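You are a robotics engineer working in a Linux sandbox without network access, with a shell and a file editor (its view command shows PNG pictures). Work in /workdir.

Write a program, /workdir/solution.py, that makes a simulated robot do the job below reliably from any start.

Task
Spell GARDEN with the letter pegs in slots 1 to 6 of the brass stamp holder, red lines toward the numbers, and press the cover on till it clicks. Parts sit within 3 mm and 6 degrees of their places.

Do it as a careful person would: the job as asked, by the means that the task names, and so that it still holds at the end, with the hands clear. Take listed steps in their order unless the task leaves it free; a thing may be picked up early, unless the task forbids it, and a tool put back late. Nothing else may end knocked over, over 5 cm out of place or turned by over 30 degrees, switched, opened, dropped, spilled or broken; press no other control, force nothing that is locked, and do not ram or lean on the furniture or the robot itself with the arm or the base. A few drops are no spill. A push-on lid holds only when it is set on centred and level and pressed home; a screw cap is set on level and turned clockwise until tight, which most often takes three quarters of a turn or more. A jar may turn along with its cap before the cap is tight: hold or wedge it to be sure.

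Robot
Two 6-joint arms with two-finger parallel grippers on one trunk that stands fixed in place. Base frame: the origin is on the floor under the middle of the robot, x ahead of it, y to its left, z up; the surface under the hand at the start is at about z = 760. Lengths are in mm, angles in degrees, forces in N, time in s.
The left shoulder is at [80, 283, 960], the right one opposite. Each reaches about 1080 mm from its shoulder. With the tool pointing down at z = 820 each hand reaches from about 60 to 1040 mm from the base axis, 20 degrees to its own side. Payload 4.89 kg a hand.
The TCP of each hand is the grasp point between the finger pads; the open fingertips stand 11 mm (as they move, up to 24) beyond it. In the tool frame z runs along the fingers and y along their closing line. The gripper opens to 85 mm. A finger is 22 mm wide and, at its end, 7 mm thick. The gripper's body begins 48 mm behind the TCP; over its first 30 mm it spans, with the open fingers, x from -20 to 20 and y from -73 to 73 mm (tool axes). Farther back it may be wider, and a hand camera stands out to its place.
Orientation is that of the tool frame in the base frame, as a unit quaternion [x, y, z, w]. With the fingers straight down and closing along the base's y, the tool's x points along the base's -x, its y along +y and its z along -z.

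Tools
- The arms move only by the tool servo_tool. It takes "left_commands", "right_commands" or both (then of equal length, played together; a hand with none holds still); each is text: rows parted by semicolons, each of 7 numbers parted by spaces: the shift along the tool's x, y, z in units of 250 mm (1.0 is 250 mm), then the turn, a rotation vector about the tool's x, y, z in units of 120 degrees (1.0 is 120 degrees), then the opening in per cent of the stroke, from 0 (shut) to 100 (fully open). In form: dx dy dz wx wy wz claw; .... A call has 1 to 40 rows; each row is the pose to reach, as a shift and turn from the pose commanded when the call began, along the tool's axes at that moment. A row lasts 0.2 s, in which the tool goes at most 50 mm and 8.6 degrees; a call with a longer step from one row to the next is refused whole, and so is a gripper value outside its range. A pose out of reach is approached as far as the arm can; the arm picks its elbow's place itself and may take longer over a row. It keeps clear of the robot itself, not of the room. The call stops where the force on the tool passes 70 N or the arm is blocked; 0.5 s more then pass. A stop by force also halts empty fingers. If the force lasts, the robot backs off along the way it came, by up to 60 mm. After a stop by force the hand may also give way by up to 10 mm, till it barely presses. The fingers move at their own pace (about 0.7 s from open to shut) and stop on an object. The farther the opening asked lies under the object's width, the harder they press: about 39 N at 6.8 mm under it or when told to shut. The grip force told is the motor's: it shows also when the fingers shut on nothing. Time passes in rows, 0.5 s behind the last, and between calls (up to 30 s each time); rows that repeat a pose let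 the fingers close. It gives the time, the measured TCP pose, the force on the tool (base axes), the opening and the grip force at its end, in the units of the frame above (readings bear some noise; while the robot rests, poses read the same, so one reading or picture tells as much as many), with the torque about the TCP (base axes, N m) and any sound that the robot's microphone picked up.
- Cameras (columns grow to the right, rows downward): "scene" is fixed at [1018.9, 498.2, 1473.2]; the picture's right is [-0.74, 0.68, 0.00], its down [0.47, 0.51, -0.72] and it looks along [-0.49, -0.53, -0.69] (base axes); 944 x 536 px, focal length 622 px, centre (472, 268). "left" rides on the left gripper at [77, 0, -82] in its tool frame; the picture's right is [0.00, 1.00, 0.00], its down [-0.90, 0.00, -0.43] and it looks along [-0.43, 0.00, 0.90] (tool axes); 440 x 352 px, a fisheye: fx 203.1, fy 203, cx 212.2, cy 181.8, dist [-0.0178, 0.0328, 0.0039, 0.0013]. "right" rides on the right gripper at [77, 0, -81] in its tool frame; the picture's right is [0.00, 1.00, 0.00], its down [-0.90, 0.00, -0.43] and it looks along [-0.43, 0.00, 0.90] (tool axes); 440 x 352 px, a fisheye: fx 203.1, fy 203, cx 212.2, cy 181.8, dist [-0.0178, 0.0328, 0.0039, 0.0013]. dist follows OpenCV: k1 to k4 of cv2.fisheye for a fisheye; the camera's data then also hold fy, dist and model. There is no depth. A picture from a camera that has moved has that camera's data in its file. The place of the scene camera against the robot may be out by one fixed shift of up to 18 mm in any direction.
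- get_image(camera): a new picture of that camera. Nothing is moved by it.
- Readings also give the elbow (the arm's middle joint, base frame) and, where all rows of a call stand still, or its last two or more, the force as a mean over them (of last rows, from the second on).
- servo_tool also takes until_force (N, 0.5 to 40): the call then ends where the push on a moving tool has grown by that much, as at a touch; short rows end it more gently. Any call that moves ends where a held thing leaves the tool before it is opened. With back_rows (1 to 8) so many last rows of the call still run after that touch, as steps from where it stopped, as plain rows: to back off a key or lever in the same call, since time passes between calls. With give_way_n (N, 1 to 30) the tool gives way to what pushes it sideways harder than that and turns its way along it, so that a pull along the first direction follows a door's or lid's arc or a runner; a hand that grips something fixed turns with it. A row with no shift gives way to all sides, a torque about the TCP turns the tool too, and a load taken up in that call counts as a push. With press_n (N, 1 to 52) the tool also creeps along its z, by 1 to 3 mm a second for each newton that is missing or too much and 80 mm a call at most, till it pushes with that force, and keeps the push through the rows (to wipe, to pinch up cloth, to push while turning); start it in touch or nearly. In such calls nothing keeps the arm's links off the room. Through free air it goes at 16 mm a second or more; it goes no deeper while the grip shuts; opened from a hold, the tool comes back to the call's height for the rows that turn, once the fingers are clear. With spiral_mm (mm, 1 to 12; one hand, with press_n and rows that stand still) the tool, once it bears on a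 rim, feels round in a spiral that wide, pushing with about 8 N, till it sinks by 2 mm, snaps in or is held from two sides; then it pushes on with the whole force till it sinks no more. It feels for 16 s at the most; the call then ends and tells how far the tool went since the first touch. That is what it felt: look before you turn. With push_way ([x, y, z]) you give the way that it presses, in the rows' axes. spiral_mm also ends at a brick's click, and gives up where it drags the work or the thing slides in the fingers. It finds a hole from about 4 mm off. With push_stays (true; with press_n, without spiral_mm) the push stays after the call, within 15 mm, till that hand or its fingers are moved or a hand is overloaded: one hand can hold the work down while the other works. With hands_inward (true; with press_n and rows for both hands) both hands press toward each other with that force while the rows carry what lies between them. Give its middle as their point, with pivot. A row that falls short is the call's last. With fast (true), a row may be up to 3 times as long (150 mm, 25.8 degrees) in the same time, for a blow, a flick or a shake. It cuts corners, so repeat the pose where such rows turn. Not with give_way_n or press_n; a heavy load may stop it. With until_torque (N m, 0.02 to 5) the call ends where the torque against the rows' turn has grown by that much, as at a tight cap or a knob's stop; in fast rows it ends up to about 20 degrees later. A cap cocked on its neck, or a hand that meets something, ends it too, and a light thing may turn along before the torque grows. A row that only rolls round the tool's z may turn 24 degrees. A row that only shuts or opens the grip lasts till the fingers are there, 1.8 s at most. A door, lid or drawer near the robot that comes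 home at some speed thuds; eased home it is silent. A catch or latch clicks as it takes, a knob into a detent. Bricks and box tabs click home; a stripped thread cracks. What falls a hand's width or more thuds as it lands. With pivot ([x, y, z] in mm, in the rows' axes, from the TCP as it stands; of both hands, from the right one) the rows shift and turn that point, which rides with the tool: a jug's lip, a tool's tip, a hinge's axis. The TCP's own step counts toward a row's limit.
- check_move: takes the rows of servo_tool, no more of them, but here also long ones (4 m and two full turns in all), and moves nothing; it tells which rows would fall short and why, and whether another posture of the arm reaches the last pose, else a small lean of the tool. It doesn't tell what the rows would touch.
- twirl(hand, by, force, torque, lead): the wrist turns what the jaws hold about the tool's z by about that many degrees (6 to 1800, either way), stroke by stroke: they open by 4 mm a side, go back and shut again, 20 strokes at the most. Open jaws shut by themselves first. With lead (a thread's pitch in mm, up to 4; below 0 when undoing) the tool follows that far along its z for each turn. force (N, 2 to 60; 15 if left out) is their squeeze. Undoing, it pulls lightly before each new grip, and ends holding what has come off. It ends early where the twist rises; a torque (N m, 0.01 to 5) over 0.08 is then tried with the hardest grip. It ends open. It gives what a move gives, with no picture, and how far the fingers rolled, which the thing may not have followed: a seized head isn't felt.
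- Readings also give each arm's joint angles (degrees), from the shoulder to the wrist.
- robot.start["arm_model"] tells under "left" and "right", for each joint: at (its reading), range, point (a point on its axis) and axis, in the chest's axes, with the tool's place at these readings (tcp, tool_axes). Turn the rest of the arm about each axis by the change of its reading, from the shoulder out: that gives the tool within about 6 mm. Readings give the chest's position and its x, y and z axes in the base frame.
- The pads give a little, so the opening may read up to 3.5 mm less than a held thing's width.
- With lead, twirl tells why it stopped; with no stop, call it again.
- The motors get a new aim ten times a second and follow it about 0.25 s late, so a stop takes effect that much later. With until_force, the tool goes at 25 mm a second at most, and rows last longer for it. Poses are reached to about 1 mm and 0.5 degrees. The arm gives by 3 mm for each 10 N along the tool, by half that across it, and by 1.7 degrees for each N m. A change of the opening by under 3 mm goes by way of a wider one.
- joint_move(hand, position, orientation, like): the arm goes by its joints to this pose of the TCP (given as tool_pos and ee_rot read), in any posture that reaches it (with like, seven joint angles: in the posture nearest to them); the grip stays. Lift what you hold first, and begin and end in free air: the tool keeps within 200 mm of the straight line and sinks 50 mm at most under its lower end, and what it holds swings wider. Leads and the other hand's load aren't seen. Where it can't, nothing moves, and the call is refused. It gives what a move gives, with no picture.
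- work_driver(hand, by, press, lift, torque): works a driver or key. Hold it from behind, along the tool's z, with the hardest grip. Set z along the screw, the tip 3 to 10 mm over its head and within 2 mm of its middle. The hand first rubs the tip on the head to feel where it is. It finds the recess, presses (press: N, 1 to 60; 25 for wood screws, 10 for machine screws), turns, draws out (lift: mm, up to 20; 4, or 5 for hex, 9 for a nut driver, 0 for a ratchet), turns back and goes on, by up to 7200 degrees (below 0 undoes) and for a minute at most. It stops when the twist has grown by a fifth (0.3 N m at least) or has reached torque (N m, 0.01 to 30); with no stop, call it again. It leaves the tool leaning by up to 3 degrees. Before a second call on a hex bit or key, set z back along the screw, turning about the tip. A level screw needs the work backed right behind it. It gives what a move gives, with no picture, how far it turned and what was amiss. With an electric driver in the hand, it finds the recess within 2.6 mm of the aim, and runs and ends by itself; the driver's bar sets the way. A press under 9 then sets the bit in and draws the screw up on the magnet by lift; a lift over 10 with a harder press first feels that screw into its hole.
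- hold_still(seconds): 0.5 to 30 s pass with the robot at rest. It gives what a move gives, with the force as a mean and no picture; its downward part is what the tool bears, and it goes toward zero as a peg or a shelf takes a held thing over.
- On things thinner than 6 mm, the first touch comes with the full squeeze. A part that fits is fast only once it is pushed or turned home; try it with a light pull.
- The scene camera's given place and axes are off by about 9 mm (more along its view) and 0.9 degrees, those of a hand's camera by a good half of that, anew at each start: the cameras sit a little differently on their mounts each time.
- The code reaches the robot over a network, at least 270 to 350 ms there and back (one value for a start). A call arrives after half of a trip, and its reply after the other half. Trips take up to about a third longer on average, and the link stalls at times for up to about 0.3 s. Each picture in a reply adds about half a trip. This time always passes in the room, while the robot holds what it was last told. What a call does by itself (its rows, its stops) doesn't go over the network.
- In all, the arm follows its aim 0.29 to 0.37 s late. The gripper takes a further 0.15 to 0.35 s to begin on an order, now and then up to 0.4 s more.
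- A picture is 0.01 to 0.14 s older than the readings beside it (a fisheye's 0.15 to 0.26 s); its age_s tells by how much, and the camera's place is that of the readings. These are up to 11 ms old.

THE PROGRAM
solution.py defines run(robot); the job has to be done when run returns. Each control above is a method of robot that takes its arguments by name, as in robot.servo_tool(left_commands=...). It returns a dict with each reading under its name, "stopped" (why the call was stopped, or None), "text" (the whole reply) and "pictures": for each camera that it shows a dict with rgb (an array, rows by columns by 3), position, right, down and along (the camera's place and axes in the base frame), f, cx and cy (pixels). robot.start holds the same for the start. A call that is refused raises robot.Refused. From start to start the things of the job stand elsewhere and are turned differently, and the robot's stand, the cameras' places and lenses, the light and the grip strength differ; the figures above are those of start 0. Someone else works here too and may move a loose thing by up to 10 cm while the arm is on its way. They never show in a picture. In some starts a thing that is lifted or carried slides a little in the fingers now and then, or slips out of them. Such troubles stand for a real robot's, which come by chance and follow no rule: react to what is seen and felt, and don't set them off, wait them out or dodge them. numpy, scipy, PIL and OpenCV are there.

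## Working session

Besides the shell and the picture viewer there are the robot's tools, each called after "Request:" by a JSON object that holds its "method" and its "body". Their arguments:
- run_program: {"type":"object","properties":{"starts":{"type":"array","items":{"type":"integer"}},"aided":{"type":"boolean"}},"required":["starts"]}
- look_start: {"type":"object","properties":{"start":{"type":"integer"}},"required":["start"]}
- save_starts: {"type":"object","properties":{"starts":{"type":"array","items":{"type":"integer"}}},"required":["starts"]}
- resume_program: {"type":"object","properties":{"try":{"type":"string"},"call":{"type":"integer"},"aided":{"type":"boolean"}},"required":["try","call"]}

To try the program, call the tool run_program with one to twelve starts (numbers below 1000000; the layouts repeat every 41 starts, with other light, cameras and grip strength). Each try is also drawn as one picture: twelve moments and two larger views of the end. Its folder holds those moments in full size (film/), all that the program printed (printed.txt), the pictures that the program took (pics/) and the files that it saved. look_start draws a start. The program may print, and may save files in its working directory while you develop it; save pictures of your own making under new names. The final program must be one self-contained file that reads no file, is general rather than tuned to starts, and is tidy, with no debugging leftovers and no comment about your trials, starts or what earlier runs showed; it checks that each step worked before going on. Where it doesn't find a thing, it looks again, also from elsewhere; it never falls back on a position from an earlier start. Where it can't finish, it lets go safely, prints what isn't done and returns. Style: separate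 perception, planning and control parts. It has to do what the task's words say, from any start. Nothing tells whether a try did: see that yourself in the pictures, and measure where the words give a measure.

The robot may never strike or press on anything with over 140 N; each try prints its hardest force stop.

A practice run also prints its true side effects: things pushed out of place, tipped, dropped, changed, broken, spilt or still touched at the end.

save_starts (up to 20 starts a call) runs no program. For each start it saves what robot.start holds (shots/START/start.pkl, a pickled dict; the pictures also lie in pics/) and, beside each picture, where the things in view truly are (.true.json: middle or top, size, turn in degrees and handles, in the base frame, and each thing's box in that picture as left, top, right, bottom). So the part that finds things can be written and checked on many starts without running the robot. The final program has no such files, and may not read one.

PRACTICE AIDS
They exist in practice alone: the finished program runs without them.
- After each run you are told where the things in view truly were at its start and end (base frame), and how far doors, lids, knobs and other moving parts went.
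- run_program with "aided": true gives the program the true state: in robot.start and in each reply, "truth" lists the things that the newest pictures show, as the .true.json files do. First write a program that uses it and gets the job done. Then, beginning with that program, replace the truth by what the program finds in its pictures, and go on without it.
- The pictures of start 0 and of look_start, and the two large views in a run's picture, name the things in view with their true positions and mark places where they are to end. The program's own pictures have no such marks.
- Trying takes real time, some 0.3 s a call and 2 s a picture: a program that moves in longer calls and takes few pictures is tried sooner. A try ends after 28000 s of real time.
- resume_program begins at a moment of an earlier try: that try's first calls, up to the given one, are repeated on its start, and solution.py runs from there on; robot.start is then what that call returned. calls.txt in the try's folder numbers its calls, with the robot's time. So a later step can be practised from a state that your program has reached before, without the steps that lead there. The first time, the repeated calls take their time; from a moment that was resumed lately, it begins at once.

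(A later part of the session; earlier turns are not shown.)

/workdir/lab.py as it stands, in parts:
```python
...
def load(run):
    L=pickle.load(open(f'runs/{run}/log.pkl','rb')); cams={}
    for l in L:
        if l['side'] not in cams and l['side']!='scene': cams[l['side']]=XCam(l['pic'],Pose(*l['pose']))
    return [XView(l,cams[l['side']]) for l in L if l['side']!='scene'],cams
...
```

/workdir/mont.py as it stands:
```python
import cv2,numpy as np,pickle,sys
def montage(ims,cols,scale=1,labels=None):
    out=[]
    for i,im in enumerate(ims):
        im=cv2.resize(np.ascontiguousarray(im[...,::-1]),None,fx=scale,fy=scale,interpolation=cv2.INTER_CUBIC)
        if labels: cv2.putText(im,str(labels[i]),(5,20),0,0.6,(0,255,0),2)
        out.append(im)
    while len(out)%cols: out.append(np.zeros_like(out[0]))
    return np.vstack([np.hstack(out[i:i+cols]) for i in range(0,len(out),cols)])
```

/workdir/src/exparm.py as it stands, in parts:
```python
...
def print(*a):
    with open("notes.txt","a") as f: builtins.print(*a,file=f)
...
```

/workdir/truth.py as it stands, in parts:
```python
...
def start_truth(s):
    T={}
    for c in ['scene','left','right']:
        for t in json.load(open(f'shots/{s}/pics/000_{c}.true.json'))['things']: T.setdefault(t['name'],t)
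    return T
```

```bash
cd /workdir && cat parts/e_pegs.py src/kin.py src/exparm.py dev.py
```

```text
# ======================================================================================
# Perception: the pegs
# ======================================================================================

@dataclass
class Peg:
    """A peg as last seen; letter is None while its face is unread."""
    pose: Pose
    letter: str | None
    likeness: float = 0.0
    evidence: float = 0.0

    @property
    def middle(self):
        return self.pose(PEG_MIDDLE)

    @property
    def solid(self):
        return PEG.at(self.pose)

    @property
    def upright(self):
        return self.pose.R[2, 2] > 0.985


FACE_STEP = 0.75
FACE_X, FACE_Y = FACE_STEP * np.arange(-11, 12), FACE_STEP * np.arange(-15, 16)
FACE_POINTS = grid(FACE_X, FACE_Y, [0])


@lru_cache(maxsize=None)
def print_on(letter):
    """How much the print darkens a peg's face, on a grid four times as fine as FACE_POINTS."""
    if letter is None:
        return np.mean([print_on(each) for each in GLYPHS], 0)
    x, y = np.meshgrid(np.linspace(FACE_X[0], FACE_X[-1], 4 * len(FACE_X) - 3),
                       np.linspace(FACE_Y[0], FACE_Y[-1], 4 * len(FACE_Y) - 3), indexing="ij")
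    points, away = np.dstack([x, y - GLYPH_MIDDLE]), np.inf
    for stroke in GLYPHS[letter]:
        for a, b in itertools.pairwise(np.array(stroke, float)):
            share = np.clip((points - a) @ (b - a) / norm(b - a) ** 2, 0, 1)
            away = np.minimum(away, norm(points - a - share[..., None] * (b - a)))
    ink = ramp(np.maximum(away - GLYPH_STROKE / 2, np.abs(points[..., 1]) - GLYPH_HEIGHT / 2), 0.1, -0.1)
    line = ramp(np.maximum(np.abs(x) - 7.1, np.abs(y - RED_LINE[1]) - 0.8), 0.1, -0.1)
    return np.float32(ink + 0.75 * line)


def expected_face(letter, blur_x, blur_y):
    fine = cv2.GaussianBlur(print_on(letter), (0, 0), sigmaX=4 * blur_y / FACE_STEP, sigmaY=4 * blur_x / FACE_STEP)
    return -fine[::4, ::4].ravel()


def standard(values):
    return unit(values - values.mean(-1, keepdims=True))


class FaceMatch:
    """Compares the face of a peg in one view with the print of a letter, shading aside."""

    def __init__(self, view, pose, screens=NOTHING):
        self.view = view
        seen = view.shows(pose(FACE_POINTS), screens)
        facing = unit(view.eye.p - pose.p) @ pose.R[:, 2]
        self.usable = facing > 0.3 and seen.mean() > 0.8
        if self.usable:
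            self.seen, self.points = seen, FACE_POINTS[seen]
            pixels_per_mm = norm(view.project(pose(np.eye(3)[:2])) - view.project(pose.p))
            self.blur, self.sharpness = 0.9 / pixels_per_mm, np.sqrt(pixels_per_mm.prod())
            x, y, _ = self.points.T
            self.shading = np.linalg.qr(np.c_[np.ones(len(x)), x, y, x * y])[0]

    def detail(self, values):
        return unit(values - self.shading @ (values @ self.shading))

    def observed(self, pose):
        return self.detail(sample(self.view.rgb, self.view.project(pose(self.points)))[:, 1])

    def likeness(self, pose):
        """The best correlation with each letter, within a small shift."""
        seen = np.array([self.observed(pose @ Pose(shift)) for shift in 0.3 * grid(range(-3, 4), range(-3, 4), [0])])
        return np.array([(seen @ self.expected(letter)).max() for letter in GLYPHS])

    def expected(self, letter):
        return self.detail(expected_face(letter, *self.blur)[self.seen])

    def term(self, letter):
        expected = self.expected(letter)
        return lambda pose: 25 * self.sharpness * (self.observed(pose) - expected)


def face_matches(views, pose, screens=NOTHING):
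    return [match for match in (FaceMatch(view, pose, screens) for view in views) if match.usable]


def read_letter(views, pose, screens=NOTHING):
    """The letter on a peg's face and its likeness, or None where the views leave it in doubt."""
    matches = face_matches(views, pose, screens)
    if not matches:
        return None, 0.0
    likeness = np.average([match.likeness(pose) for match in matches], 0, [match.sharpness ** 4 for match in matches])
    second, best = np.sort(likeness)[-2:]
    sure = best > 0.85 and 1 - second > 1.25 * (1 - best) and max(match.sharpness for match in matches) > 0.55
    return list(GLYPHS)[likeness.argmax()] if sure else None, best


PEG_EDGES = [edge for edge in box_edges(PEG[:1]) + box_edges(PEG[1:]) if np.abs(edge[0][:2]).max() > 12
             or min(edge[0][2], edge[1][2]) < -HEAD_LENGTH]
PEG_OUTLINE = Outline(PEG_EDGES, 4.0, lambda inner, outer: norm(inner - outer) / 1.5, solid=PEG)


def fit_peg(views, pose, letter, spread, reaches=(3, 2, 2), screens=NOTHING):
    def measure(at, reach):
        faces = [match.term(letter) for match in face_matches(views, at, screens)]
        return faces + [PEG_OUTLINE.marks(view, at, reach, screens) for view in views]
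    return fit(pose, spread, reaches, measure)


EDGE_PROBES = np.array([[a + share * (b - a) for share in (0.2, 0.5, 0.8)] for a, b, _, _ in PEG_EDGES])
WOOD_PROBES = np.vstack([grid((-w, w), (-7, 7), z) for w, z in ((10.5, (-4, -14)), (9, (-23, -31)))]
                        + [grid((-5.5, 5.5), (-w, w), z) for w, z in ((13, (-4, -14)), (11, (-23, -31)))])
FOOT_PROBES = grid((-6, 0, 6), (-8, 0, 8), [-PEG_LENGTH])
RIM_PROBES = np.vstack([grid((-9, 9), (-7, 0, 7), [1 - PEG_LENGTH]), grid((-5, 0, 5), (-11, 11), [1 - PEG_LENGTH])])
LINE_PROBES = RED_LINE + grid((-4, 0, 4), [0], [0])
PRINT_CHOICE = np.flatnonzero((np.abs(FACE_POINTS[:, :2] / FACE_STEP % 3) < 0.5).all(1))
PRINT_LOOK = standard(expected_face(None, 1.3, 1.3)[PRINT_CHOICE])


def peg_evidence(view, R, p):
    """How well a view bears out each of many peg poses: above zero for, below zero against."""
    R, p = np.float32(R), np.float32(p)
    eye = np.einsum("ni,nij->nj", np.float32(view.eye.p) - p, R)
    solid = PEG.grown(-0.4)

    def probe(points):
        pixels = view.project(np.float32(points) @ R.transpose(0, 2, 1) + p[:, None])
        cues = sample(view.cues, pixels)
        return pixels, cues, (cues[..., 3] > 0.9) & ~solid.hide(eye[:, None], points)

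    def mean(values, seen):
        return (values * seen).sum(1) / (seen.sum(1) + 1e-3)

    pixels, _, seen = probe(EDGE_PROBES.reshape(-1, 3))
    pixels, seen = pixels.reshape(len(p), -1, 3, 2), seen.reshape(len(p), -1, 3)
    along = pixels[:, :, 2] - pixels[:, :, 0]
    slopes = (sample(view.slopes, pixels) * seen[..., None]).sum(2) / (seen.sum(2)[..., None] + 1e-3)
    steep = norm(slopes[..., 0::2] * unit(along)[..., 1:] - slopes[..., 1::2] * unit(along)[..., :1])
    edges = mean(steep / (steep + 0.05) - 0.4, seen.sum(2) * norm(along))
    _, cues, seen = probe(WOOD_PROBES)
    wood = mean(cues[..., 0] - 1, seen)
    _, cues, seen = probe(RIM_PROBES)
    rim = mean(cues[..., 1] - 0.1, seen) * (R[:, 2, 2] < 0.9)
    facing = unit(eye - PEG_MIDDLE)[:, 2]
    _, cues, seen = probe(FOOT_PROBES)
    foot = mean(cues[..., 1] - 0.6, seen) * ramp(-facing, 0.1, 0.45)
    _, cues, seen = probe(FACE_POINTS[PRINT_CHOICE])
    face = (standard(cues[..., 2]) @ PRINT_LOOK - 0.5) * ramp(seen.mean(1), 0.7, 0.9)
    _, cues, seen = probe(LINE_PROBES)
    face = (face + 0.3 * mean(cues[..., 1] - 0.2, seen)) * ramp(facing, 0.15, 0.5)
    return 3 * edges + 2 * wood + 0.5 * rim + 1.5 * foot + 2 * face


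def best_views(views, point, count):
    """The views that show a point closest."""
    near = point + grid((-12, 12), (-12, 12), [0])
    return sorted((view for view in views if view.shows(near).all()), key=lambda view: view.grain(point))[:count]


def red_spots(view, table):
    """The middles of the small red patches in a view, as pixels, the reddest first."""
    red = (view.cues[..., 1] > 0.35) & (view.rgb[..., 0] - view.rgb[..., 2] > 20) & (view.open_field > 0.9)
    _, _, stats, middles = cv2.connectedComponentsWithStats(np.uint8(red))
    spots = []
    for area, pixel in zip(stats[1:, cv2.CC_STAT_AREA], middles[1:]):
        grain = view.grain(view.meet(pixel, table + 25))
        if area >= 4 and 6 < area * grain ** 2 < 700 and grain < 1.8:
            spots.append((grain, view, pixel))
    return spots


def turns(leans, rolls, yaws):
    return Rotation.from_euler("ZYZ", grid(yaws, leans, rolls), degrees=True).as_matrix()


STANDING = turns([0], [0], range(0, 360, 12))
FALLEN = np.concatenate([turns([55, 87], range(0, 360, 90), range(0, 360, 15)), turns([180], [0], range(0, 180, 15))])


def guesses(view, pixel, table, attitudes):
    """Resting poses of a peg that put one of its red parts at this pixel."""
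    eye, ray = view.eye.p, view.ray(pixel)
    lowest = (attitudes[:, 2] @ PEG.corners.reshape(-1, 3).T).min(1)
    rim = RED_FOOT + UP + attitudes[:, 2] * [9, 11, 0]
    R, p = [], []
    for anchor, shown in ((RED_LINE, -ray @ attitudes[..., 2].T > 0.1), (RED_FOOT, ray @ attitudes[..., 2].T > 0.1),
                          (rim, (np.abs(ray @ attitudes[..., 2].T) < 0.6) & (attitudes[:, 2, 2] < 0.9))):
        arm = np.einsum("nij,nj->ni", attitudes, np.broadcast_to(anchor, rim.shape))
        for level in (table, table + BOARD_HEIGHT):
            R.append(attitudes[shown])
            p.append((eye + ray * ((level - lowest + arm[:, 2] - eye[2]) / ray[2])[:, None] - arm)[shown])
    return np.concatenate(R), np.concatenate(p)


def search_peg(views, R, p, spread):
    """The pose best borne out near the guesses, by trying ever smaller random changes."""
    random, score = np.random.default_rng(0), np.zeros(0)
    kept_R, kept_p = R[:0], p[:0]
    for keep, scale in ((12, 1.0), (8, 0.7), (4, 0.5), (2, 0.3), (1, 0.0)):
        score = np.r_[score, np.mean([np.maximum(peg_evidence(view, R, p), -0.5) for view in views], 0)]
        best = np.argsort(-score)[:keep]
        kept_R, kept_p, score = np.r_[kept_R, R][best], np.r_[kept_p, p][best], score[best]
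        if score[0] < -0.25:
            break
        parent = np.arange(200) % len(best)
        step = random.normal(size=(200, 6)) * spread * scale
        R = Rotation.from_rotvec(step[:, 3:], degrees=True).as_matrix() @ kept_R[parent]
        p = kept_p[parent] + (kept_R[parent] - R) @ PEG_MIDDLE + step[:, :3]
    return Pose(kept_p[0], kept_R[0]), score[0]


def refine_peg(views, pose, screens=NOTHING):
    """Fit a peg closely and read it."""
    if pose.R[2, 2] > 0.985:
        pose, spread = Pose(pose.p, rot_z(pose.yaw)), [3, 3, 2, 0, 0, 6]
    else:
        spread = [3, 3, 2, 4, 4, 6]
    pose = fit_peg(views, pose, None, spread, screens=screens)
    options = [Pose(pose.p, pose.R @ rot_z(turn)) for turn in (0, 180)]
    pose = max(options, key=lambda option: read_letter(views, option, screens)[1])
    pose = fit_peg(views, pose, read_letter(views, pose, screens)[0], spread, (2, 2), screens)
    evidence = np.mean([max(peg_evidence(view, pose.R[None], pose.p[None])[0], -0.5) for view in views])
    return Peg(pose, *read_letter(views, pose, screens), evidence)


def find_pegs(views, table, wanted, known=NOTHING):
    """The pegs in these views, among the places that wanted(point) accepts; known things are passed over."""
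    spots = sorted((spot for view in views for spot in red_spots(view, table)), key=lambda spot: spot[0])
    pegs = []
    for attitudes, spread in ((STANDING, [1.5, 1.5, 0.7, 0, 0, 5]), (FALLEN, [2, 2, 1, 4, 4, 7])):
        for _, view, pixel in spots:
            point = view.meet(pixel, table + 25)
            explained = sum((peg.solid for peg in pegs), known).grown(3.0)
            if not wanted(point) or explained.hide(view.eye.p, view.meet(pixel, table)[None])[0]:
                continue
            chosen = best_views(views, point, 3) or [view]
            pose, score = search_peg(chosen, *guesses(view, pixel, table, attitudes), np.array(spread))
            if score > 0.3:
                peg = refine_peg(chosen, pose)
                believed = peg.likeness > 0.85 or attitudes is FALLEN and peg.evidence > 0.6
                if believed and all(norm(peg.middle - other.middle) > 18 for other in pegs):
                    pegs.append(peg)
    return pegs
import cv2
import numpy as np
from scipy.spatial.transform import Rotation

UP = np.array([0.0, 0.0, 1.0])
DOWN = np.diag([-1.0, 1.0, -1.0])


def rot(vector):
    return cv2.Rodrigues(np.radians(np.asarray(vector, float)))[0]


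def rot_z(angle):
    return rot([0, 0, angle])


def turn_of(R):
    return Rotation.from_matrix(R).as_rotvec(degrees=True)


def unit(v):
    return v / np.linalg.norm(v, axis=-1, keepdims=True)


def wrap(angle):
    return (angle + 180.0) % 360.0 - 180.0


class Pose:
    def __init__(self, p, R=None):
        self.p = np.array(p, float)
        self.R = np.eye(3) if R is None else np.array(R, float)

    def __matmul__(self, other):
        return Pose(self.R @ other.p + self.p, self.R @ other.R)

    def __call__(self, points):
        return np.asarray(points, float) @ self.R.T + self.p

    def inv(self):
        return Pose(-self.R.T @ self.p, self.R.T)

    def shifted(self, shift):
        return Pose(self.p + shift, self.R)

    def at_height(self, z):
        return Pose([self.p[0], self.p[1], z], self.R)

    def nudged(self, step):
        return Pose(self.p + step[:3], rot(step[3:]) @ self.R)

    @property
    def yaw(self):
        return np.degrees(np.arctan2(self.R[1, 0], self.R[0, 0]))


def tool_turn(yaw, tilt=0.0):
    return rot_z(yaw) @ rot([0, tilt, 0]) @ DOWN


def lean_and_yaw(R):
    axis = np.cross(-UP, R[:, 2])
    size = np.linalg.norm(axis)
    lean = axis / max(size, 1e-9) * np.degrees(np.arctan2(size, -R[2, 2]))
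    return lean, Pose(np.zeros(3), rot(-lean) @ R @ DOWN).yaw


def line(a, b, long_way=False, step=45.0, turn_step=8.0):
    (lean_a, yaw_a), (lean_b, yaw_b) = lean_and_yaw(a.R), lean_and_yaw(b.R)
    spin = wrap(yaw_b - yaw_a)
    if long_way:
        spin -= 360.0 * np.sign(spin)
    turn = abs(spin) + np.linalg.norm(lean_b - lean_a)
    n = int(np.ceil(max(np.linalg.norm(b.p - a.p) / step, turn / turn_step, 1)))
    return [Pose(a.p + t * (b.p - a.p), rot(lean_a + t * (lean_b - lean_a)) @ tool_turn(yaw_a + t * spin))
            for t in np.arange(1, n + 1) / n]


class Kinematics:
    def __init__(self, start, side):
        model = start["arm_model"][side]
        chest = Pose(start["chest position"], np.transpose(start["chest axes"]))
        self.used = [i for i, (low, high) in enumerate(model["range"]) if high > low]
        self.zero = np.array(model["at"])[self.used]
        self.limits = np.array(model["range"])[self.used]
        self.points = chest(np.array(model["point"])[self.used])
        self.axes = unit(np.array(model["axis"])[self.used] @ chest.R.T)
        self.tool = chest @ Pose(model["tcp"], np.transpose(model["tool_axes"]))

    def forward(self, q):
        link, points, axes = Pose(np.zeros(3)), [], []
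        for point, axis, angle in zip(self.points, self.axes, q - self.zero):
            points.append(link.R @ point + link.p)
            axes.append(link.R @ axis)
            R = rot(axis * angle)
            link = link @ Pose(point - R @ point, R)
        return link @ self.tool, np.array(points), np.array(axes)

    def solve(self, goal, q):
        for _ in range(25):
            tool, points, axes = self.forward(q)
            error = np.r_[goal.p - tool.p, 300.0 * np.radians(turn_of(goal.R @ tool.R.T))]
            if np.linalg.norm(error) < 0.5:
                return q
            J = np.hstack([np.cross(axes, tool.p - points), 300.0 * axes]).T
            step = np.degrees(np.linalg.solve(J.T @ J + 25.0 * np.eye(len(q)), J.T @ error))
            q = q + step / max(1.0, np.abs(step).max() / 20.0)
        return None

    def follow(self, poses, q, margin=2.0):
        for pose in poses:
            q = self.solve(pose, q)
            if q is None or np.any(q < self.limits[:, 0] + margin) or np.any(q > self.limits[:, 1] - margin):
                return None
        return q
import pickle, os, re, json, time
LOG=[]
import builtins
def print(*a):
    with open("notes.txt","a") as f: builtins.print(*a,file=f)
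def my_truth():
    s=int(re.search(r'start(\d+)',os.getcwd()).group(1))%41
    T={}
    for c in ['scene','left','right']:
        for t in json.load(open(f'/workdir/shots/{s}/pics/000_{c}.true.json'))['things']: T.setdefault(t['name'],t)
    return T
class XArm:
    def __init__(s,robot,side):
        s.robot=robot; s.side=side; s.last=robot.start; s.open=100; s.kin=Kinematics(robot.start,side)
        pic=robot.start['pictures'][side]
        s.mount=s.pose.inv()@Pose(pic['position'],np.array([pic['right'],pic['down'],pic['along']]).T)
    @property
    def pose(s): return Pose(s.last[s.side+'_tool_pos'],Rotation.from_quat(s.last[s.side+'_ee_rot']).as_matrix())
    @property
    def q(s): return np.array(s.last[s.side+'_joint angles'])[s.kin.used]
    def path(s,goal,**kw):
        for lw in (False,True):
            P=line(s.pose,goal,lw,**kw)
            if s.kin.follow(P,s.q) is not None: return P
    def play(s,P,hold=0,**kw):
        while P:
            part,P=P[:19],P[19:]
            if not P: part=part+[part[-1]]*hold
            inv=s.pose.inv(); rows=[]
            for p in part:
                d=inv@p; rows.append(np.r_[d.p/250,turn_of(d.R)/120,s.open])
            t=time.time()
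            r=s.robot.servo_tool(**{s.side+'_commands':'; '.join(' '.join(f'{v:.6f}' for v in row) for row in rows)},**kw)
            s.last=r; m=s.pose
            print(s.side,'n',len(rows),'t',r['time'],'p',m.p,'err',np.round(m.p-part[-1].p,2),np.round(turn_of(m.R@part[-1].R.T),2),'F',r[s.side+'_contact_force'],'w',r[s.side+'_grip_width'],r[s.side+'_finger_force'],'stop',r['stopped'],'real %.1f'%(time.time()-t))
            if r['stopped'] or kw: print('   >>',[l for l in r['text'].split('\n') if not re.match('left|right|chest|time',l)])
            if r['stopped']: break
        return r
    def go(s,goal=None,open=None,hold=0,step=45,**kw):
        if open is not None: s.open=open/0.85
        P=s.path(goal or s.pose,step=step)
        if P is None: print('NO PATH',goal.p); return None
        return s.play(P,hold,**kw)
    def snap(s,tag='',cam=None):
        t=time.time(); cam=cam or s.side
        r=s.robot.get_image(camera=cam); pic=r['pictures'][cam]
        LOG.append(dict(tag=tag,side=cam,pic=pic,pose=(s.pose.p,s.pose.R),truth=r.get('truth'),width=s.last[s.side+'_grip_width']))
        print('  snap',tag,'real %.1f'%(time.time()-t),'drift',np.round(np.array(pic['position'])-(s.pose@s.mount).p,2) if cam==s.side else '')
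        return r
    def look(s,target,dist,yaw=0,tilt=0,off=0):
        R=tool_turn(yaw,tilt)
        ray=s.mount.R@np.array([0,np.sin(np.radians(off)),np.cos(np.radians(off))])
        return s.go(Pose(np.array(target)-R@(s.mount.p+ray*dist),R),hold=2)
def save(): pickle.dump(LOG,open('log.pkl','wb'))
"""offline helpers: load the parts, load logs"""
import sys,pickle,glob,json,time,os
from mont import montage
from truth import start_truth
SRC=''.join(open(f).read() for f in sorted(glob.glob('/workdir/parts/[a-y]_*.py')))
open('/workdir/tmp/allparts.py','w').write(SRC)
sys.path.insert(0,'/workdir/tmp')
from allparts import *
np.set_printoptions(precision=2,suppress=True,linewidth=170)
def u8(a): return np.clip(a,0,255).astype(np.uint8)
def load_old(run):
    L=pickle.load(open(f'runs/{run}/log.pkl','rb')); cams={}; V=[]
    for l in L:
        if l['side']=='scene': continue
        if l['side'] not in cams: cams[l['side']]=Camera(l['pic'],Pose(*l['pose']))
        v=View(l['pic']['rgb'],cams[l['side']],Pose(*l['pose']),min(85,l.get('width',85))); v.tag=l['tag']; v.side=l['side']; v.truth=l.get('truth'); V.append(v)
    return V,cams
E12=[(i,j) for i in range(8) for j in range(i) if bin(i^j).count('1')==1]
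def crop(v,p,half,k):
    c=np.round(v.project(np.array(p,float))).astype(int); org=c-half
    M=np.array([[k,0,-org[0]*k+(k-1)/2],[0,k,-org[1]*k+(k-1)/2]],float)
    return cv2.warpAffine(u8(v.rgb),M,(int(2*half*k),int(2*half*k)),flags=cv2.INTER_CUBIC),org
def whole(v,k=1): return cv2.resize(u8(v.rgb),None,fx=k,fy=k,interpolation=cv2.INTER_CUBIC)
def dots(im,uv,k,org=(0,0),col=(0,255,0),r=1):
    for q in uv: cv2.circle(im,tuple((((q-org+.5)*k-.5)*16).astype(int)),r*16,col,-1,cv2.LINE_AA,4)
def draw(im,v,B,k,org=(0,0),col=(0,255,0)):
    for c in B.corners:
        for i,j in E12:
            uv=v.project(c[i]+np.linspace(0,1,8)[:,None]*(c[j]-c[i]))
            cv2.polylines(im,[(((uv-org+.5)*k-.5)*16).astype(np.int32)],False,col,1,cv2.LINE_AA,4)
def load_cal(run):
    V,cams=load_old(run); s=int(run.split('start')[1]); M=pickle.load(open('tmp/mounts2.pkl','rb'))
    for side in cams:
        if (s,side) in M: cams[side].mount=Pose(*M[s,side])
    return V,cams
def flat(v,pose,w,h,res):
    u=(np.arange(int(w*res))+.5)/res-w/2; t=-((np.arange(int(h*res))+.5)/res-h/2)
    P=pose.p+u[None,:,None]*pose.R[:,0]+t[:,None,None]*pose.R[:,1]
    m=v.project(P).astype(np.float32)
    return cv2.remap(v.rgb,m[...,0],m[...,1],cv2.INTER_CUBIC)
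def top_pose(t): return Pose(t['centre'],rot_z(t['yaw'])).at_height(t['foot_top_z'][1])
```

```bash
cd /workdir && sed -n '/^def save/,$p' solution.py; cat truth.py mont.py t10.py t14.py t7.py; ls runs runs/007_start1 runs/008_start3; head -c 5000 runs/007_start1/notes.txt
```

```text
def save(): pickle.dump(LOG,open('log.pkl','wb'))
np.set_printoptions(precision=2,suppress=True)
def run(robot):
    R=XArm(robot,'right'); L=XArm(robot,'left')
    out=[]
    def step(v,tag,n=1):
        r=robot.servo_tool(right_commands=';'.join([' '.join(f'{x:.6f}' for x in np.r_[np.array(v[:3])/250,np.array(v[3:])/120,40])]*n))
        R.last=r; print(tag,R.pose.p,turn_of(R.pose.R@DOWN),r['right_joint angles'])
    R.go(Pose([620,-150,900],DOWN),open=34,hold=2)
    for k in range(14): step([0.3,0,0,0,0,0],'x')
    for k in range(6): step([-0.3,0,0,0,0,0],'-x')
    for k in range(10): step([0,0.3,0,0,0,0],'y')
    for k in range(8): step([0,0,0,0,0,.15],'rz')
    for k in range(8): step([0,0,3,0,0,0],'z')
    for k in range(4): step([0,0,24*(-1)**(k+1),0,0,0],'Z')
    # pictures of the right gripper from the left camera
    R.go(Pose([600,-100,1000],tool_turn(90)))
    L.look([600,-100,1030],230,-90,-55); L.snap('front')
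    R.go(Pose([600,-100,1000],tool_turn(0))); L.snap('side'); LOG[-1]['other']=(R.pose.p,R.pose.R)
    R.go(Pose([600,-100,1000],tool_turn(-90))); L.snap('back'); LOG[-1]['other']=(R.pose.p,R.pose.R)
    save()
import json
def start_truth(s):
    T={}
    for c in ['scene','left','right']:
        for t in json.load(open(f'shots/{s}/pics/000_{c}.true.json'))['things']: T.setdefault(t['name'],t)
    return T
import cv2,numpy as np,pickle,sys
def montage(ims,cols,scale=1,labels=None):
    out=[]
    for i,im in enumerate(ims):
        im=cv2.resize(np.ascontiguousarray(im[...,::-1]),None,fx=scale,fy=scale,interpolation=cv2.INTER_CUBIC)
        if labels: cv2.putText(im,str(labels[i]),(5,20),0,0.6,(0,255,0),2)
        out.append(im)
    while len(out)%cols: out.append(np.zeros_like(out[0]))
    return np.vstack([np.hstack(out[i:i+cols]) for i in range(0,len(out),cols)])
from dev import *
def report(pegs,T,V=None):
    left={n[7].upper():t for n,t in T.items() if 'peg' in n}; out=[]
    for p in pegs:
        k=min(left,key=lambda k:norm(p.middle-left[k]['centre']),default=None)
        tilt=np.degrees(np.arccos(p.pose.R[2,2]))
        if k is None or norm(p.middle-left[k]['centre'])>15: out.append(f'  FALSE {p.letter} {p.middle} tilt {tilt:.0f} ev {p.evidence:.2f}'); continue
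        t=left.pop(k)
        lk=read_letter(best_views(V,p.middle,3),p.pose)[1] if V else 0
        out.append(f"  {k}{'=' if k==p.letter else '!'}{p.letter} d {p.middle-t['centre']} yaw {wrap(p.pose.yaw-t['yaw']):.1f} tilt {tilt:.0f}/{t['tilt']} ev {p.evidence:.2f} like {lk:.2f}")
    for k,t in left.items(): out.append(f"  MISSED {k} {t['centre']} tilt {t['tilt']}")
    return '\n'.join(out)
if __name__=='__main__':
  for s in [0,13,22,36]:
    V,cams=load_cal(f'006_start{s}'); T=start_truth(s)
    W=[v for v in V if v.tag[0]=='s']
    t=time.time(); pegs=find_pegs(W,760,lambda p:420<p[0]<920 and abs(p[1])<650)
    print('start',s,'time %.1f'%(time.time()-t)); print(report(pegs,T,W))
from dev import *
import allparts as A
ims=[]
for s in [0,13,22,36]:
    V,cams=load_cal(f'006_start{s}'); t=start_truth(s)['clear cover']; print(s,t['centre'],t['yaw'],t['tilt'],t['foot_top_z'])
    if s==0: V+=load_cal('005_start0')[0]
    good=[];a=[];b=[];ha=[];hb=[]
    H=start_truth(s)['stamp holder']['centre']
    for v in V:
        c,sc=spot_cover(v,760); ok=norm(c.p[:2]-t['centre'][:2])<25
        f,ag=fit_cover([v],c,[8,8,3,0,0,3])
        (a if ok else b).append((round(float(sc),2),round(float(ag),2)))
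        if ok and ag>.6 and v.side=='right': good.append(v); best=f
        c,sc=spot_holder(v,760); (ha if min(norm(c.p[:2]-H[:2]),norm(c.p[:2]-[566,92]))<25 else hb).append(round(float(sc),2))
    print(' cover true',a,'false',sorted(b)[-5:]); print(' holder true',sorted(ha),'false',sorted(hb)[-5:])
    for kz in (13,14,15,16):
        A.KNOB[2]=kz
        f,ag=fit_cover(good,best,[8,8,6,3,3,3]); ms=np.concatenate([(lambda m:m.misses(f)[m.weight>0])(knob_outline(v,f).marks(v,f,2)) for v in good])
        print('   kz',kz,f.p,f.R[2],round(f.yaw,2),'%.2f mean miss %.2f abs %.2f'%(ag,np.median(ms),np.median(abs(ms))))
    A.KNOB[2]=14; f,ag=fit_cover(good,best,[8,8,6,3,3,3])
    for v in sorted(good,key=lambda v:(v.eye.p-f.p)[2]/norm(v.eye.p-f.p))[:3]:
        im,org=crop(v,f(KNOB),25,6); dots(im,v.project(f(knob_outline(v,f).points)),6,org); ims.append(im)
cv2.imwrite('tmp/a.png',montage(ims,6,1))
from dev import *
M=pickle.load(open('tmp/mounts.pkl','rb')); out={}
for s in [0,13,22,36]:
    V,cams=load_old(f'006_start{s}'); T=start_truth(s)['stamp holder']
    print('start',s,T['centre'],T['yaw'])
    for side in cams:
        W=[v for v in V if v.side==side and v.tag[0]=='h']
        H,ag=calibrate(cams[side],W,[spot_holder(v,760)[0] for v in W],760)
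        m=cams[side].mount; o=Pose(*M[s,side]); out[s,side]=m.p,m.R
        print(side,'H',(H@Pose([0,-3,0])).p,round(H.yaw,2),round(ag,2),'mount',m.p,'vs old',m.p-o.p,turn_of(m.R@o.R.T))
pickle.dump(out,open('tmp/mounts2.pkl','wb'))
runs:
004_start10
005_start0
006_start0
006_start13
006_start22
006_start36
007_start1
007_start7
008_start3

runs/007_start1:
calls.txt
film
film.png
log.pkl
notes.txt
pics
printed.txt
solution.py

runs/008_start3:
calls.txt
film
film.png
log.pkl
notes.txt
pics
printed.txt
solution.py
right n 8 t 2.5 p [ 497.3 -447.7 1001.7] err [-2.7  2.3  1.7] [ 0.23 -0.11  0.  ] F [0.1, 0.3, 0.0] w 85.1 0.1 stop None real 3.0
left n 9 t 5.3 p [587.1 294.4 860.2] err [ 0.1 -2.6  0.2] [-0.06 -0.09  0.1 ] F [-0.8, -0.5, 0.4] w 35.9 0.0 stop None real 1.9
  snap ghover real 2.5 drift [-0.91 -1.21 -0.17]
left n 2 t 7.1 p [587.7 298.  833.3] err [ 0.7  1.  -1.7] [-0.06 -0.09  0.19] F [0.5, 0.3, 0.7] w 35.9 0.0 stop None real 1.0
left n 2 t 8.5 p [586.6 298.  835.1] err [-0.4  1.   0.1] [-0.15  0.38 -0.32] F [-0.5, 0.5, -0.3] w 35.9 0.1 stop None real 0.8
left n 2 t 9.8 p [586.8 297.1 835.8] err [-0.2  0.1  0.8] [ 0.25 -0.04  0.1 ] F [-0.4, 0.4, -0.4] w 35.9 0.1 stop None real 0.8
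  snap gnear real 1.1 drift [-0.4  -0.86  0.1 ]
left n 2 t 11.6 p [588.1 296.7 815.8] err [ 1.1 -0.3  0.8] [ 0.35 -0.1   0.1 ] F [-0.4, -0.5, -0.3] w 35.9 0.1 stop None real 0.9
  snap gdown real 1.4 drift [-0.61 -0.93 -0.09]
left n 1 t 13.6 p [588.1 296.8 816. ] err [0.  0.1 0.2] [-0.64 -0.12 -0.  ] F [1.2, -0.8, 0.3] w 25.8 23.0 stop None real 1.4
  snap gshut real 1.2 drift [-0.54 -1.33 -0.03]
left n 2 t 15.5 p [585.6 297.  870.9] err [-2.5  0.2  0.9] [0.16 0.03 0.  ] F [-0.3, 0.2, -0.1] w 25.8 23.0 stop None real 1.5
left n 8 t 18.9 p [681.2  -2.2 870.2] err [ 0.98 -0.52  0.2 ] [ 0.45 -0.14 -0.34] F [0.1, 0.6, 0.2] w 25.8 22.6 stop None real 3.1
  snap gheld real 1.9 drift [-0.31  0.01  0.02]
left n 2 t 21.7 p [680.2  -2.6 833.2] err [-0.02 -0.92  1.2 ] [-0.21  0.24  0.12] F [-0.2, -0.2, 0.4] w 25.8 22.9 stop None real 2.0
left n 2 t 23.1 p [679.9  -1.6 831.3] err [-0.32  0.08 -0.7 ] [-0.13 -0.22  0.12] F [0.2, 0.3, -0.5] w 25.8 22.4 stop None real 1.4
  snap gover real 1.2 drift [-0.22 -0.09 -0.28]
left n 1 t 25.2 p [681.   -1.8 824.1] err [ 0.78 -0.12 20.1 ] [-0.14 -0.34  0.12] F [2.1, 0.3, 0.4] w 25.8 22.7 stop stopped in row 1 (left hand): the force on the tool changed by as much as was asked; the commanded pose now lies on the row's line, as far along as the tool got real 1.6
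   >> ["stopped in row 1 (left hand): the force on the tool changed by as much as was asked; the commanded pose now lies on the row's line, as far along as the tool got"]
left n 3 t 28.8 p [682.   -1.5 808.7] err [  1.    0.3 -15.4] [ 0.37  0.44 -0.34] F [-0.1, 0.0, 1.4] w 25.8 22.6 stop stopped in row 3 (left hand): it sank and bears again, or is held from two sides; the commanded pose is now the measured one real 6.1
   >> ['the left tool went since the first touch: [0.9, 0.2, -14.5]', 'stopped in row 3 (left hand): it sank and bears again, or is held from two sides; the commanded pose is now the measured one']
  snap gin real 1.4 drift [-0.13 -0.04  0.13]
{'name': 'letter g peg', 'centre': [680.0, -1.0, 779.0], 'size': [21.0, 26.0, 37.0], 'yaw': 173.0, 'tilt': 0, 'foot_top_z': [761.0, 798.0]} {'name': 'stamp holder', 'centre': [626.0, 8.0, 777.0], 'size': [176.0, 50.0, 35.0], 'yaw': 173.0, 'tilt': 0, 'foot_top_z': [760.0, 795.0]}
left n 1 t 31.3 p [682.   -1.5 808.8] err [0.  0.  0.1] [-0.  0. -0.] F [-0.5, -0.4, 0.6] w 34.1 0.0 stop None real 2.0
left n 2 t 32.7 p [682.5  -3.9 870.7] err [ 0.5 -2.4  0.7] [-0.11  0.01  0.  ] F [0.6, 0.6, -0.8] w 34.1 0.0 stop None real 1.9
left n 11 t 35.9 p [548.3 267.5 859.4] err [ 0.3  3.5 -0.6] [ 0.   -0.16  0.27] F [0.0, 0.8, -1.1] w 36.4 0.0 stop None real 3.1
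  snap ahover real 1.4 drift [-0.69 -1.23 -0.09]
left n 2 t 37.7 p [548.2 263.8 834.5] err [ 0.2 -0.2 -0.5] [ 0.16  0.   -0.22] F [0.3, 0.0, 0.1] w 36.4 0.0 stop None real 1.3
  snap anear real 2.4 drift [-0.89 -1.03  0.18]
left n 2 t 39.5 p [547.2 263.6 815.3] err [-0.8 -0.4  0.3] [ 0.16  0.   -0.22] F [-0.4, 1.1, 0.9] w 36.4 0.1 stop None real 1.3
  snap adown real 1.4 drift [-0.79 -0.93  0.48]
left n 1 t 41.5 p [547.3 263.7 815.6] err [0.1 0.1 0.3] [-0.48 -0.17 -0.  ] F [0.2, -0.1, 0.2] w 26.1 22.8 stop None real 1.9
  snap ashut real 1.5 drift [-0.45 -1.11  0.25]
left n 2 t 43.3 p [549.7 260.9 870.8] err [ 2.4 -2.8  0.8] [-0.    0.16 -0.  ] F [-1.2, 0.1, -0.9] w 26.1 23.0 stop None real 1.7
left n 13 t 47.0 p [656.3   4.8 867. ] err [-2.09  3.8  -3.  ] [0.12 0.11 0.23] F [0.0, 0.1, -0.8] w 26.1 22.6 stop None real 4.5
  snap aheld real 1.3 drift [-2.23  0.43  0.06]
left n 2 t 48.8 p [659.    1.6 831.5] err [ 0.61  0.6  -0.5 ] [ 0.12  0.11 -0.11] F [0.1, 0.5, -0.2] w 26.1 22.8 stop None real 1.4
left n 2 t 50.2 p [658.4   1.1 832.5] err [0.01 0.1  0.5 ] [ 0.12  0.11 -0.11] F [-0.8, 0.9, 0.2] w 26.1 23.1 stop None real 1.6
  snap aover real 1.1 drift [-1.98 -0.41 -0.04]
left n 1 t 52.1 p [659.5   1.  826.6] err [ 1.11 -0.   22.6 ] [ 0.01  0.11 -0.11] F [0.7, 0.0, 1.5] w 26.1 22.8 stop stopped in row 1 (left hand): the force on the tool changed by as much as was asked; the commanded pose now lies on the row's line, as far along as the tool got real 1.8
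   >> ["stopped in row 1 (left hand): the force on the tool changed by as much as was asked; the commanded pose now lies on the row's line, as far along as the tool got"]
left n 3 t 64.9 p [657.7   0.9 8
```

```bash
cd /workdir && python -c "
import pickle,numpy as np
s=pickle.load(open('shots/0/start.pkl','rb'))
print(s.keys())
import pprint; pprint.pprint(s['arm_model'],width=200,compact=True)
from truth import start_truth
T=start_truth(0)
for k,t in T.items(): print(k,{a:b for a,b in t.items() if a not in('name','box')})
" | cut -c1-330; cat runs/008_start3/notes.txt | cut -c1-330 | head -70
```

```text
dict_keys(['stopped', 'text', 'time', 'left_tool_pos', 'left_ee_rot', 'left_contact_force', 'left_moment', 'left_grip_width', 'left_finger_force', 'left_joint angles', 'left_elbow', 'right_tool_pos', 'right_ee_rot', 'right_contact_force', 'right_moment', 'right_grip_width', 'right_finger_force', 'right_joint angles', 'right_elbo
{'left': {'at': [-8.35, 11.29, 0.0, 91.4, 102.69, 90.0, -8.36],
          'axis': [[0.0, 0.0, -1.0], [-0.1452, 0.9894, 0.0], [0.0, 0.0, 0.0], [-0.1452, 0.9894, 0.0], [0.1452, -0.9894, 0.0], [0.9894, 0.1452, -0.0001], [0.0001, 0.0001, 1.0]],
          'point': [[60.0, 420.0, 0.0], [80.0, 283.5, 0.0], [80.0, 283.5, 0.0], [143.4, 425.2, 416.8], [521.7, 480.7, 330.6], [540.2, 355.0, 330.6], [639.1, 369.5, 230.6]],
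          'range': [[-170.0, 170.0], [-95.0, 112.0], [0.0, 0.0], [2.0, 164.0], [-66.0, 273.0], [-170.0, 170.0], [-175.0, 175.0]],
          'slides': [False, False, False, False, False, False, False],
          'tcp': [639.1, 369.5, 88.6],
          'tool_axes': [[-1.0, 0.0002, 0.0001], [0.0002, 1.0, -0.0001], [-0.0001, -0.0001, -1.0]]},
 'right': {'at': [13.42, 3.94, 0.0, 91.44, 95.44, 89.95, 13.46],
           'axis': [[0.0, 0.0, 1.0], [-0.2322, 0.9727, 0.0], [0.0, 0.0, 0.0], [-0.2322, 0.9727, 0.0], [0.2322, -0.9727, 0.0], [-0.9727, -0.2322, -0.001], [0.0008, 0.0011, -1.0]],
           'point': [[60.0, -420.0, 0.0], [28.0, -285.8, 0.0], [28.0, -285.8, 0.0], [86.8, -406.4, 424.0], [466.4, -315.8, 387.2], [436.9, -192.3, 387.2], [534.3, -168.9, 287.3]],
           'range': [[-170.0, 170.0], [-95.0, 112.0], [0.0, 0.0], [2.0, 164.0], [-66.0, 273.0], [-170.0, 170.0], [-175.0, 175.0]],
           'slides': [False, False, False, False, False, False, False],
           'tcp': [534.4, -168.8, 145.3],
           'tool_axes': [[-1.0, 0.0006, -0.0008], [0.0006, 1.0, 0.0011], [0.0008, 0.0011, -1.0]]}}
stamp holder {'centre': [720.0, -21.0, 777.0], 'size': [176.0, 50.0, 35.0], 'yaw': -105.0, 'tilt': 0, 'foot_top_z': [760.0, 795.0]}
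letter g peg {'centre': [828.0, 206.0, 773.0], 'size': [21.0, 26.0, 37.0], 'yaw': -172.0, 'tilt': 81, 'foot_top_z': [760.0, 786.0]}
letter a peg {'centre': [733.0, 104.0, 770.0], 'size': [21.0, 26.0, 37.0], 'yaw': 60.0, 'tilt': 90, 'foot_top_z': [760.0, 781.0]}
letter r peg {'centre': [641.0, -420.0, 778.0], 'size': [21.0, 26.0, 37.0], 'yaw': 174.0, 'tilt': 180, 'foot_top_z': [760.0, 797.0]}
letter d peg {'centre': [647.0, 323.0, 786.0], 'size': [21.0, 26.0, 37.0], 'yaw': 104.0, 'tilt': 0, 'foot_top_z': [768.0, 805.0]}
letter e peg {'centre': [628.0, 158.0, 786.0], 'size': [21.0, 26.0, 37.0], 'yaw': -81.0, 'tilt': 0, 'foot_top_z': [768.0, 805.0]}
letter n peg {'centre': [623.0, -198.0, 786.0], 'size': [21.0, 26.0, 37.0], 'yaw': -52.0, 'tilt': 0, 'foot_top_z': [768.0, 805.0]}
clear cover {'centre': [713.0, -245.0, 793.0], 'size': [174.0, 34.0, 50.0], 'yaw': -93.0, 'tilt': 0, 'foot_top_z': [768.0, 818.0]}
letter t peg {'centre': [671.0, 269.0, 786.0], 'size': [21.0, 26.0, 37.0], 'yaw': 3.0, 'tilt': 0, 'foot_top_z': [768.0, 805.0]}
letter s peg {'centre': [738.0, 245.0, 786.0], 'size': [21.0, 26.0, 37.0], 'yaw': -176.0, 'tilt': 0, 'foot_top_z': [768.0, 805.0]}
first letter board {'centre': [681.0, 238.0, 764.0], 'size': [200.0, 200.0, 8.0], 'yaw': -81.0, 'tilt': 0, 'foot_top_z': [760.0, 768.0]}
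letter b peg {'centre': [613.0, -240.0, 786.0], 'size': [21.0, 26.0, 37.0], 'yaw': 90.0, 'tilt': 0, 'foot_top_z': [768.0, 805.0]}
second letter board {'centre': [668.0, -243.0, 764.0], 'size': [200.0, 200.0, 8.0], 'yaw': -93.0, 'tilt': 0, 'foot_top_z': [760.0, 768.0]}
right n 6 t 2.0 p [ 620.3 -149.9  899.5] err [ 0.3  0.1 -0.5] [0. 0. 0.] F [-0.6, -0.4, 0.4] w 34.1 0.0 stop None real 1.4
x [ 620.2 -149.8  899.6] [0. 0. 0.] [13.3, 24.1, 0.0, 97.6, 121.8, 90.0, 13.3]
x [ 620.2 -149.8  899.6] [0. 0. 0.] [13.3, 24.2, 0.0, 97.6, 121.8, 90.0, 13.3]
x [ 620.2 -149.8  899.6] [0. 0. 0.] [13.3, 24.2, 0.0, 97.6, 121.8, 90.0, 13.3]
x [ 619.4 -149.8  899.3] [0. 0. 0.] [13.3, 24.0, 0.0, 97.8, 121.8, 90.0, 13.3]
x [ 619.4 -149.8  899.4] [0. 0. 0.] [13.3, 24.1, 0.0, 97.8, 121.8, 90.0, 13.3]
x [ 618.2 -149.6  900.4] [0. 0. 0.] [13.3, 23.9, 0.0, 97.8, 121.8, 90.0, 13.3]
x [ 618.2 -149.7  900.4] [0. 0. 0.] [13.3, 23.9, 0.0, 97.8, 121.8, 90.0, 13.3]
x [ 618.2 -149.7  900.4] [0. 0. 0.] [13.3, 23.9, 0.0, 97.8, 121.8, 90.0, 13.3]
x [ 617.2 -149.8  900.2] [0. 0. 0.] [13.4, 23.8, 0.0, 98.0, 121.8, 90.0, 13.4]
x [ 617.3 -149.8  900.3] [0. 0. 0.] [13.4, 23.8, 0.0, 98.0, 121.8, 90.0, 13.4]
x [ 616.2 -149.5  900.3] [0. 0. 0.] [13.4, 23.7, 0.0, 98.2, 121.9, 90.0, 13.4]
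x [ 616.2 -149.5  900.4] [0. 0. 0.] [13.4, 23.7, 0.0, 98.1, 121.9, 90.0, 13.4]
x [ 616.2 -149.5  900.4] [0. 0. 0.] [13.4, 23.7, 0.0, 98.1, 121.9, 90.0, 13.4]
x [ 616.2 -149.5  900.4] [0. 0. 0.] [13.4, 23.7, 0.0, 98.1, 121.9, 90.0, 13.4]
-x [ 616.2 -149.4  900.4] [0. 0. 0.] [13.4, 23.7, 0.0, 98.1, 121.9, 90.0, 13.4]
-x [ 616.2 -149.4  900.4] [0. 0. 0.] [13.4, 23.7, 0.0, 98.1, 121.9, 90.0, 13.4]
-x [ 616.2 -149.5  900.4] [0. 0. 0.] [13.4, 23.7, 0.0, 98.1, 121.9, 90.0, 13.4]
-x [ 617.3 -149.6  900.3] [0. 0. 0.] [13.4, 23.8, 0.0, 98.0, 121.8, 90.0, 13.4]
-x [ 617.2 -149.6  900.3] [0. 0. 0.] [13.4, 23.8, 0.0, 98.0, 121.8, 90.0, 13.4]
-x [ 617.2 -149.6  900.3] [0. 0. 0.] [13.4, 23.8, 0.0, 98.0, 121.8, 90.0, 13.4]
y [ 618.3 -149.8  899.6] [0. 0. 0.] [13.3, 24.0, 0.0, 97.9, 121.9, 90.0, 13.3]
y [ 618.1 -149.7  899.6] [0. 0. 0.] [13.4, 23.9, 0.0, 97.9, 121.9, 90.0, 13.3]
y [ 618.4 -148.7  899.7] [0. 0. 0.] [13.4, 24.0, 0.0, 97.8, 121.8, 90.0, 13.4]
y [ 618.2 -148.7  900.8] [0. 0. 0.] [13.4, 23.9, 0.0, 97.8, 121.7, 90.0, 13.4]
y [ 618.2 -148.7  900.7] [0. 0. 0.] [13.4, 23.9, 0.0, 97.8, 121.7, 90.0, 13.4]
y [ 618.2 -148.7  900.7] [0. 0. 0.] [13.4, 23.9, 0.0, 97.8, 121.7, 90.0, 13.4]
y [ 618.2 -148.7  900.7] [0. 0. 0.] [13.4, 23.9, 0.0, 97.8, 121.7, 90.0, 13.4]
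y [ 618.2 -147.5  899.7] [0. 0. 0.] [13.5, 24.1, 0.0, 97.7, 121.8, 90.0, 13.5]
y [ 618.2 -147.5  899.8] [0. 0. 0.] [13.5, 24.1, 0.0, 97.7, 121.8, 90.0, 13.5]
y [ 618.2 -147.5  899.7] [0. 0. 0.] [13.5, 24.1, 0.0, 97.7, 121.8, 90.0, 13.5]
rz [ 618.1 -147.5  899.7] [0. 0. 0.] [13.5, 24.1, 0.0, 97.7, 121.8, 90.0, 13.5]
rz [ 617.1 -147.5  900.6] [ 0.    0.   -0.46] [13.6, 23.9, 0.0, 97.8, 121.7, 90.0, 14.1]
rz [ 617.2 -147.5  900.6] [ 0.    0.   -0.46] [13.6, 23.9, 0.0, 97.8, 121.7, 90.0, 14.1]
rz [ 617.2 -147.5  900.6] [ 0.    0.   -0.46] [13.6, 23.9, 0.0, 97.8, 121.7, 90.0, 14.1]
rz [ 618.6 -146.6  900.7] [ 0.    0.   -0.46] [13.6, 24.1, 0.0, 97.5, 121.6, 90.0, 14.1]
rz [ 618.6 -146.6  900.7] [ 0.    0.   -1.03] [13.6, 24.0, 0.0, 97.6, 121.6, 90.0, 14.6]
rz [ 618.6 -146.6  900.7] [ 0.    0.   -1.03] [13.6, 24.0, 0.0, 97.6, 121.6, 90.0, 14.6]
rz [ 617.6 -146.6  900.6] [ 0.    0.   -1.03] [13.7, 23.9, 0.0, 97.7, 121.7, 90.0, 14.6]
z [ 617.5 -146.6  897.7] [ 0.    0.   -1.03] [13.7, 24.2, 0.0, 97.9, 122.1, 90.0, 14.6]
z [ 617.3 -146.7  894.5] [ 0.    0.   -1.03] [13.7, 24.4, 0.0, 98.1, 122.5, 90.0, 14.6]
z [ 617.4 -146.7  891.5] [ 0.    0.   -1.03] [13.7, 24.6, 0.0, 98.3, 122.9, 90.0, 14.6]
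z [ 617.4 -146.5  888.7] [ 0.    0.   -1.03] [13.7, 24.8, 0.0, 98.4, 123.3, 90.0, 14.6]
z [ 617.4 -146.6  885.5] [ 0.    0.   -1.03] [13.6, 25.1, 0.0, 98.6, 123.7, 90.0, 14.6]
z [ 617.7 -146.6  882.5] [ 0.    0.   -1.03] [13.6, 25.3, 0.0, 98.8, 124.1, 90.0, 14.6]
z [ 617.7 -146.6  879.5] [ 0.    0.   -1.03] [13.6, 25.5, 0.0, 99.0, 124.5, 90.0, 14.6]
z [ 617.8 -146.7  876.4] [ 0.    0.   -1.03] [13.6, 25.8, 0.0, 99.1, 124.9, 90.0, 14.6]
Z [ 618.  -146.9  900.7] [ 0.   -0.11 -1.03] [13.6, 24.0, 0.0, 97.7, 121.7, 90.0, 14.6]
Z [ 619.1 -146.9  876.8] [ 0.    0.   -1.03] [13.6, 25.9, 0.0, 98.9, 124.8, 90.0, 14.6]
Z [ 618.1 -146.9  899.3] [ 0.   -0.11 -1.03] [13.6, 24.1, 0.0, 97.8, 121.9, 90.0, 14.6]
Z [ 617.8 -147.8  876.2] [ 0.    0.   -1.03] [13.5, 25.8, 0.0, 99.2, 125.0, 90.0, 14.5]
right n 12 t 60.0 p [ 600.9  -98.9 1001.5] err [0.9 1.1 1.5] [ 0.16 -0.16 -0.16] F [0.1, 0.4, -0.1] w 34.1 0.1 stop None real 1.8
left n 21 t 65.1 p [ 598.9   15.9 1082.5] err [-1.19 -0.59 -1.07] [0.09 0.04 0.07] F [0.2, -0.2, 0.7] w 85.2 0.0 stop None real 3.4
  snap front real 1.8 drift [ 0.35  0.59 -0.85]
right n 12 t 68.9 p [ 599.8 -100.1  998.3] err [-0.2 -0.1 -1.7] [-0.11  0.23 -0.11] F [0.2, 0.3, -0.2] w 34.1 0.1 stop None real 2.0
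  snap side real 1.1 drift [ 0.35  0.69 -0.75]
right n 12 t 72.6 p [ 599.6  -99.8 1000.4] err [-0.4  0.2  0.4] [-0.    0.16 -0.16] F [0.5, 0.4, -0.6] w 34.1 0.0 stop None real 2.4
  snap back real 1.5 drift [ 0.35  0.69 -0.75]
```

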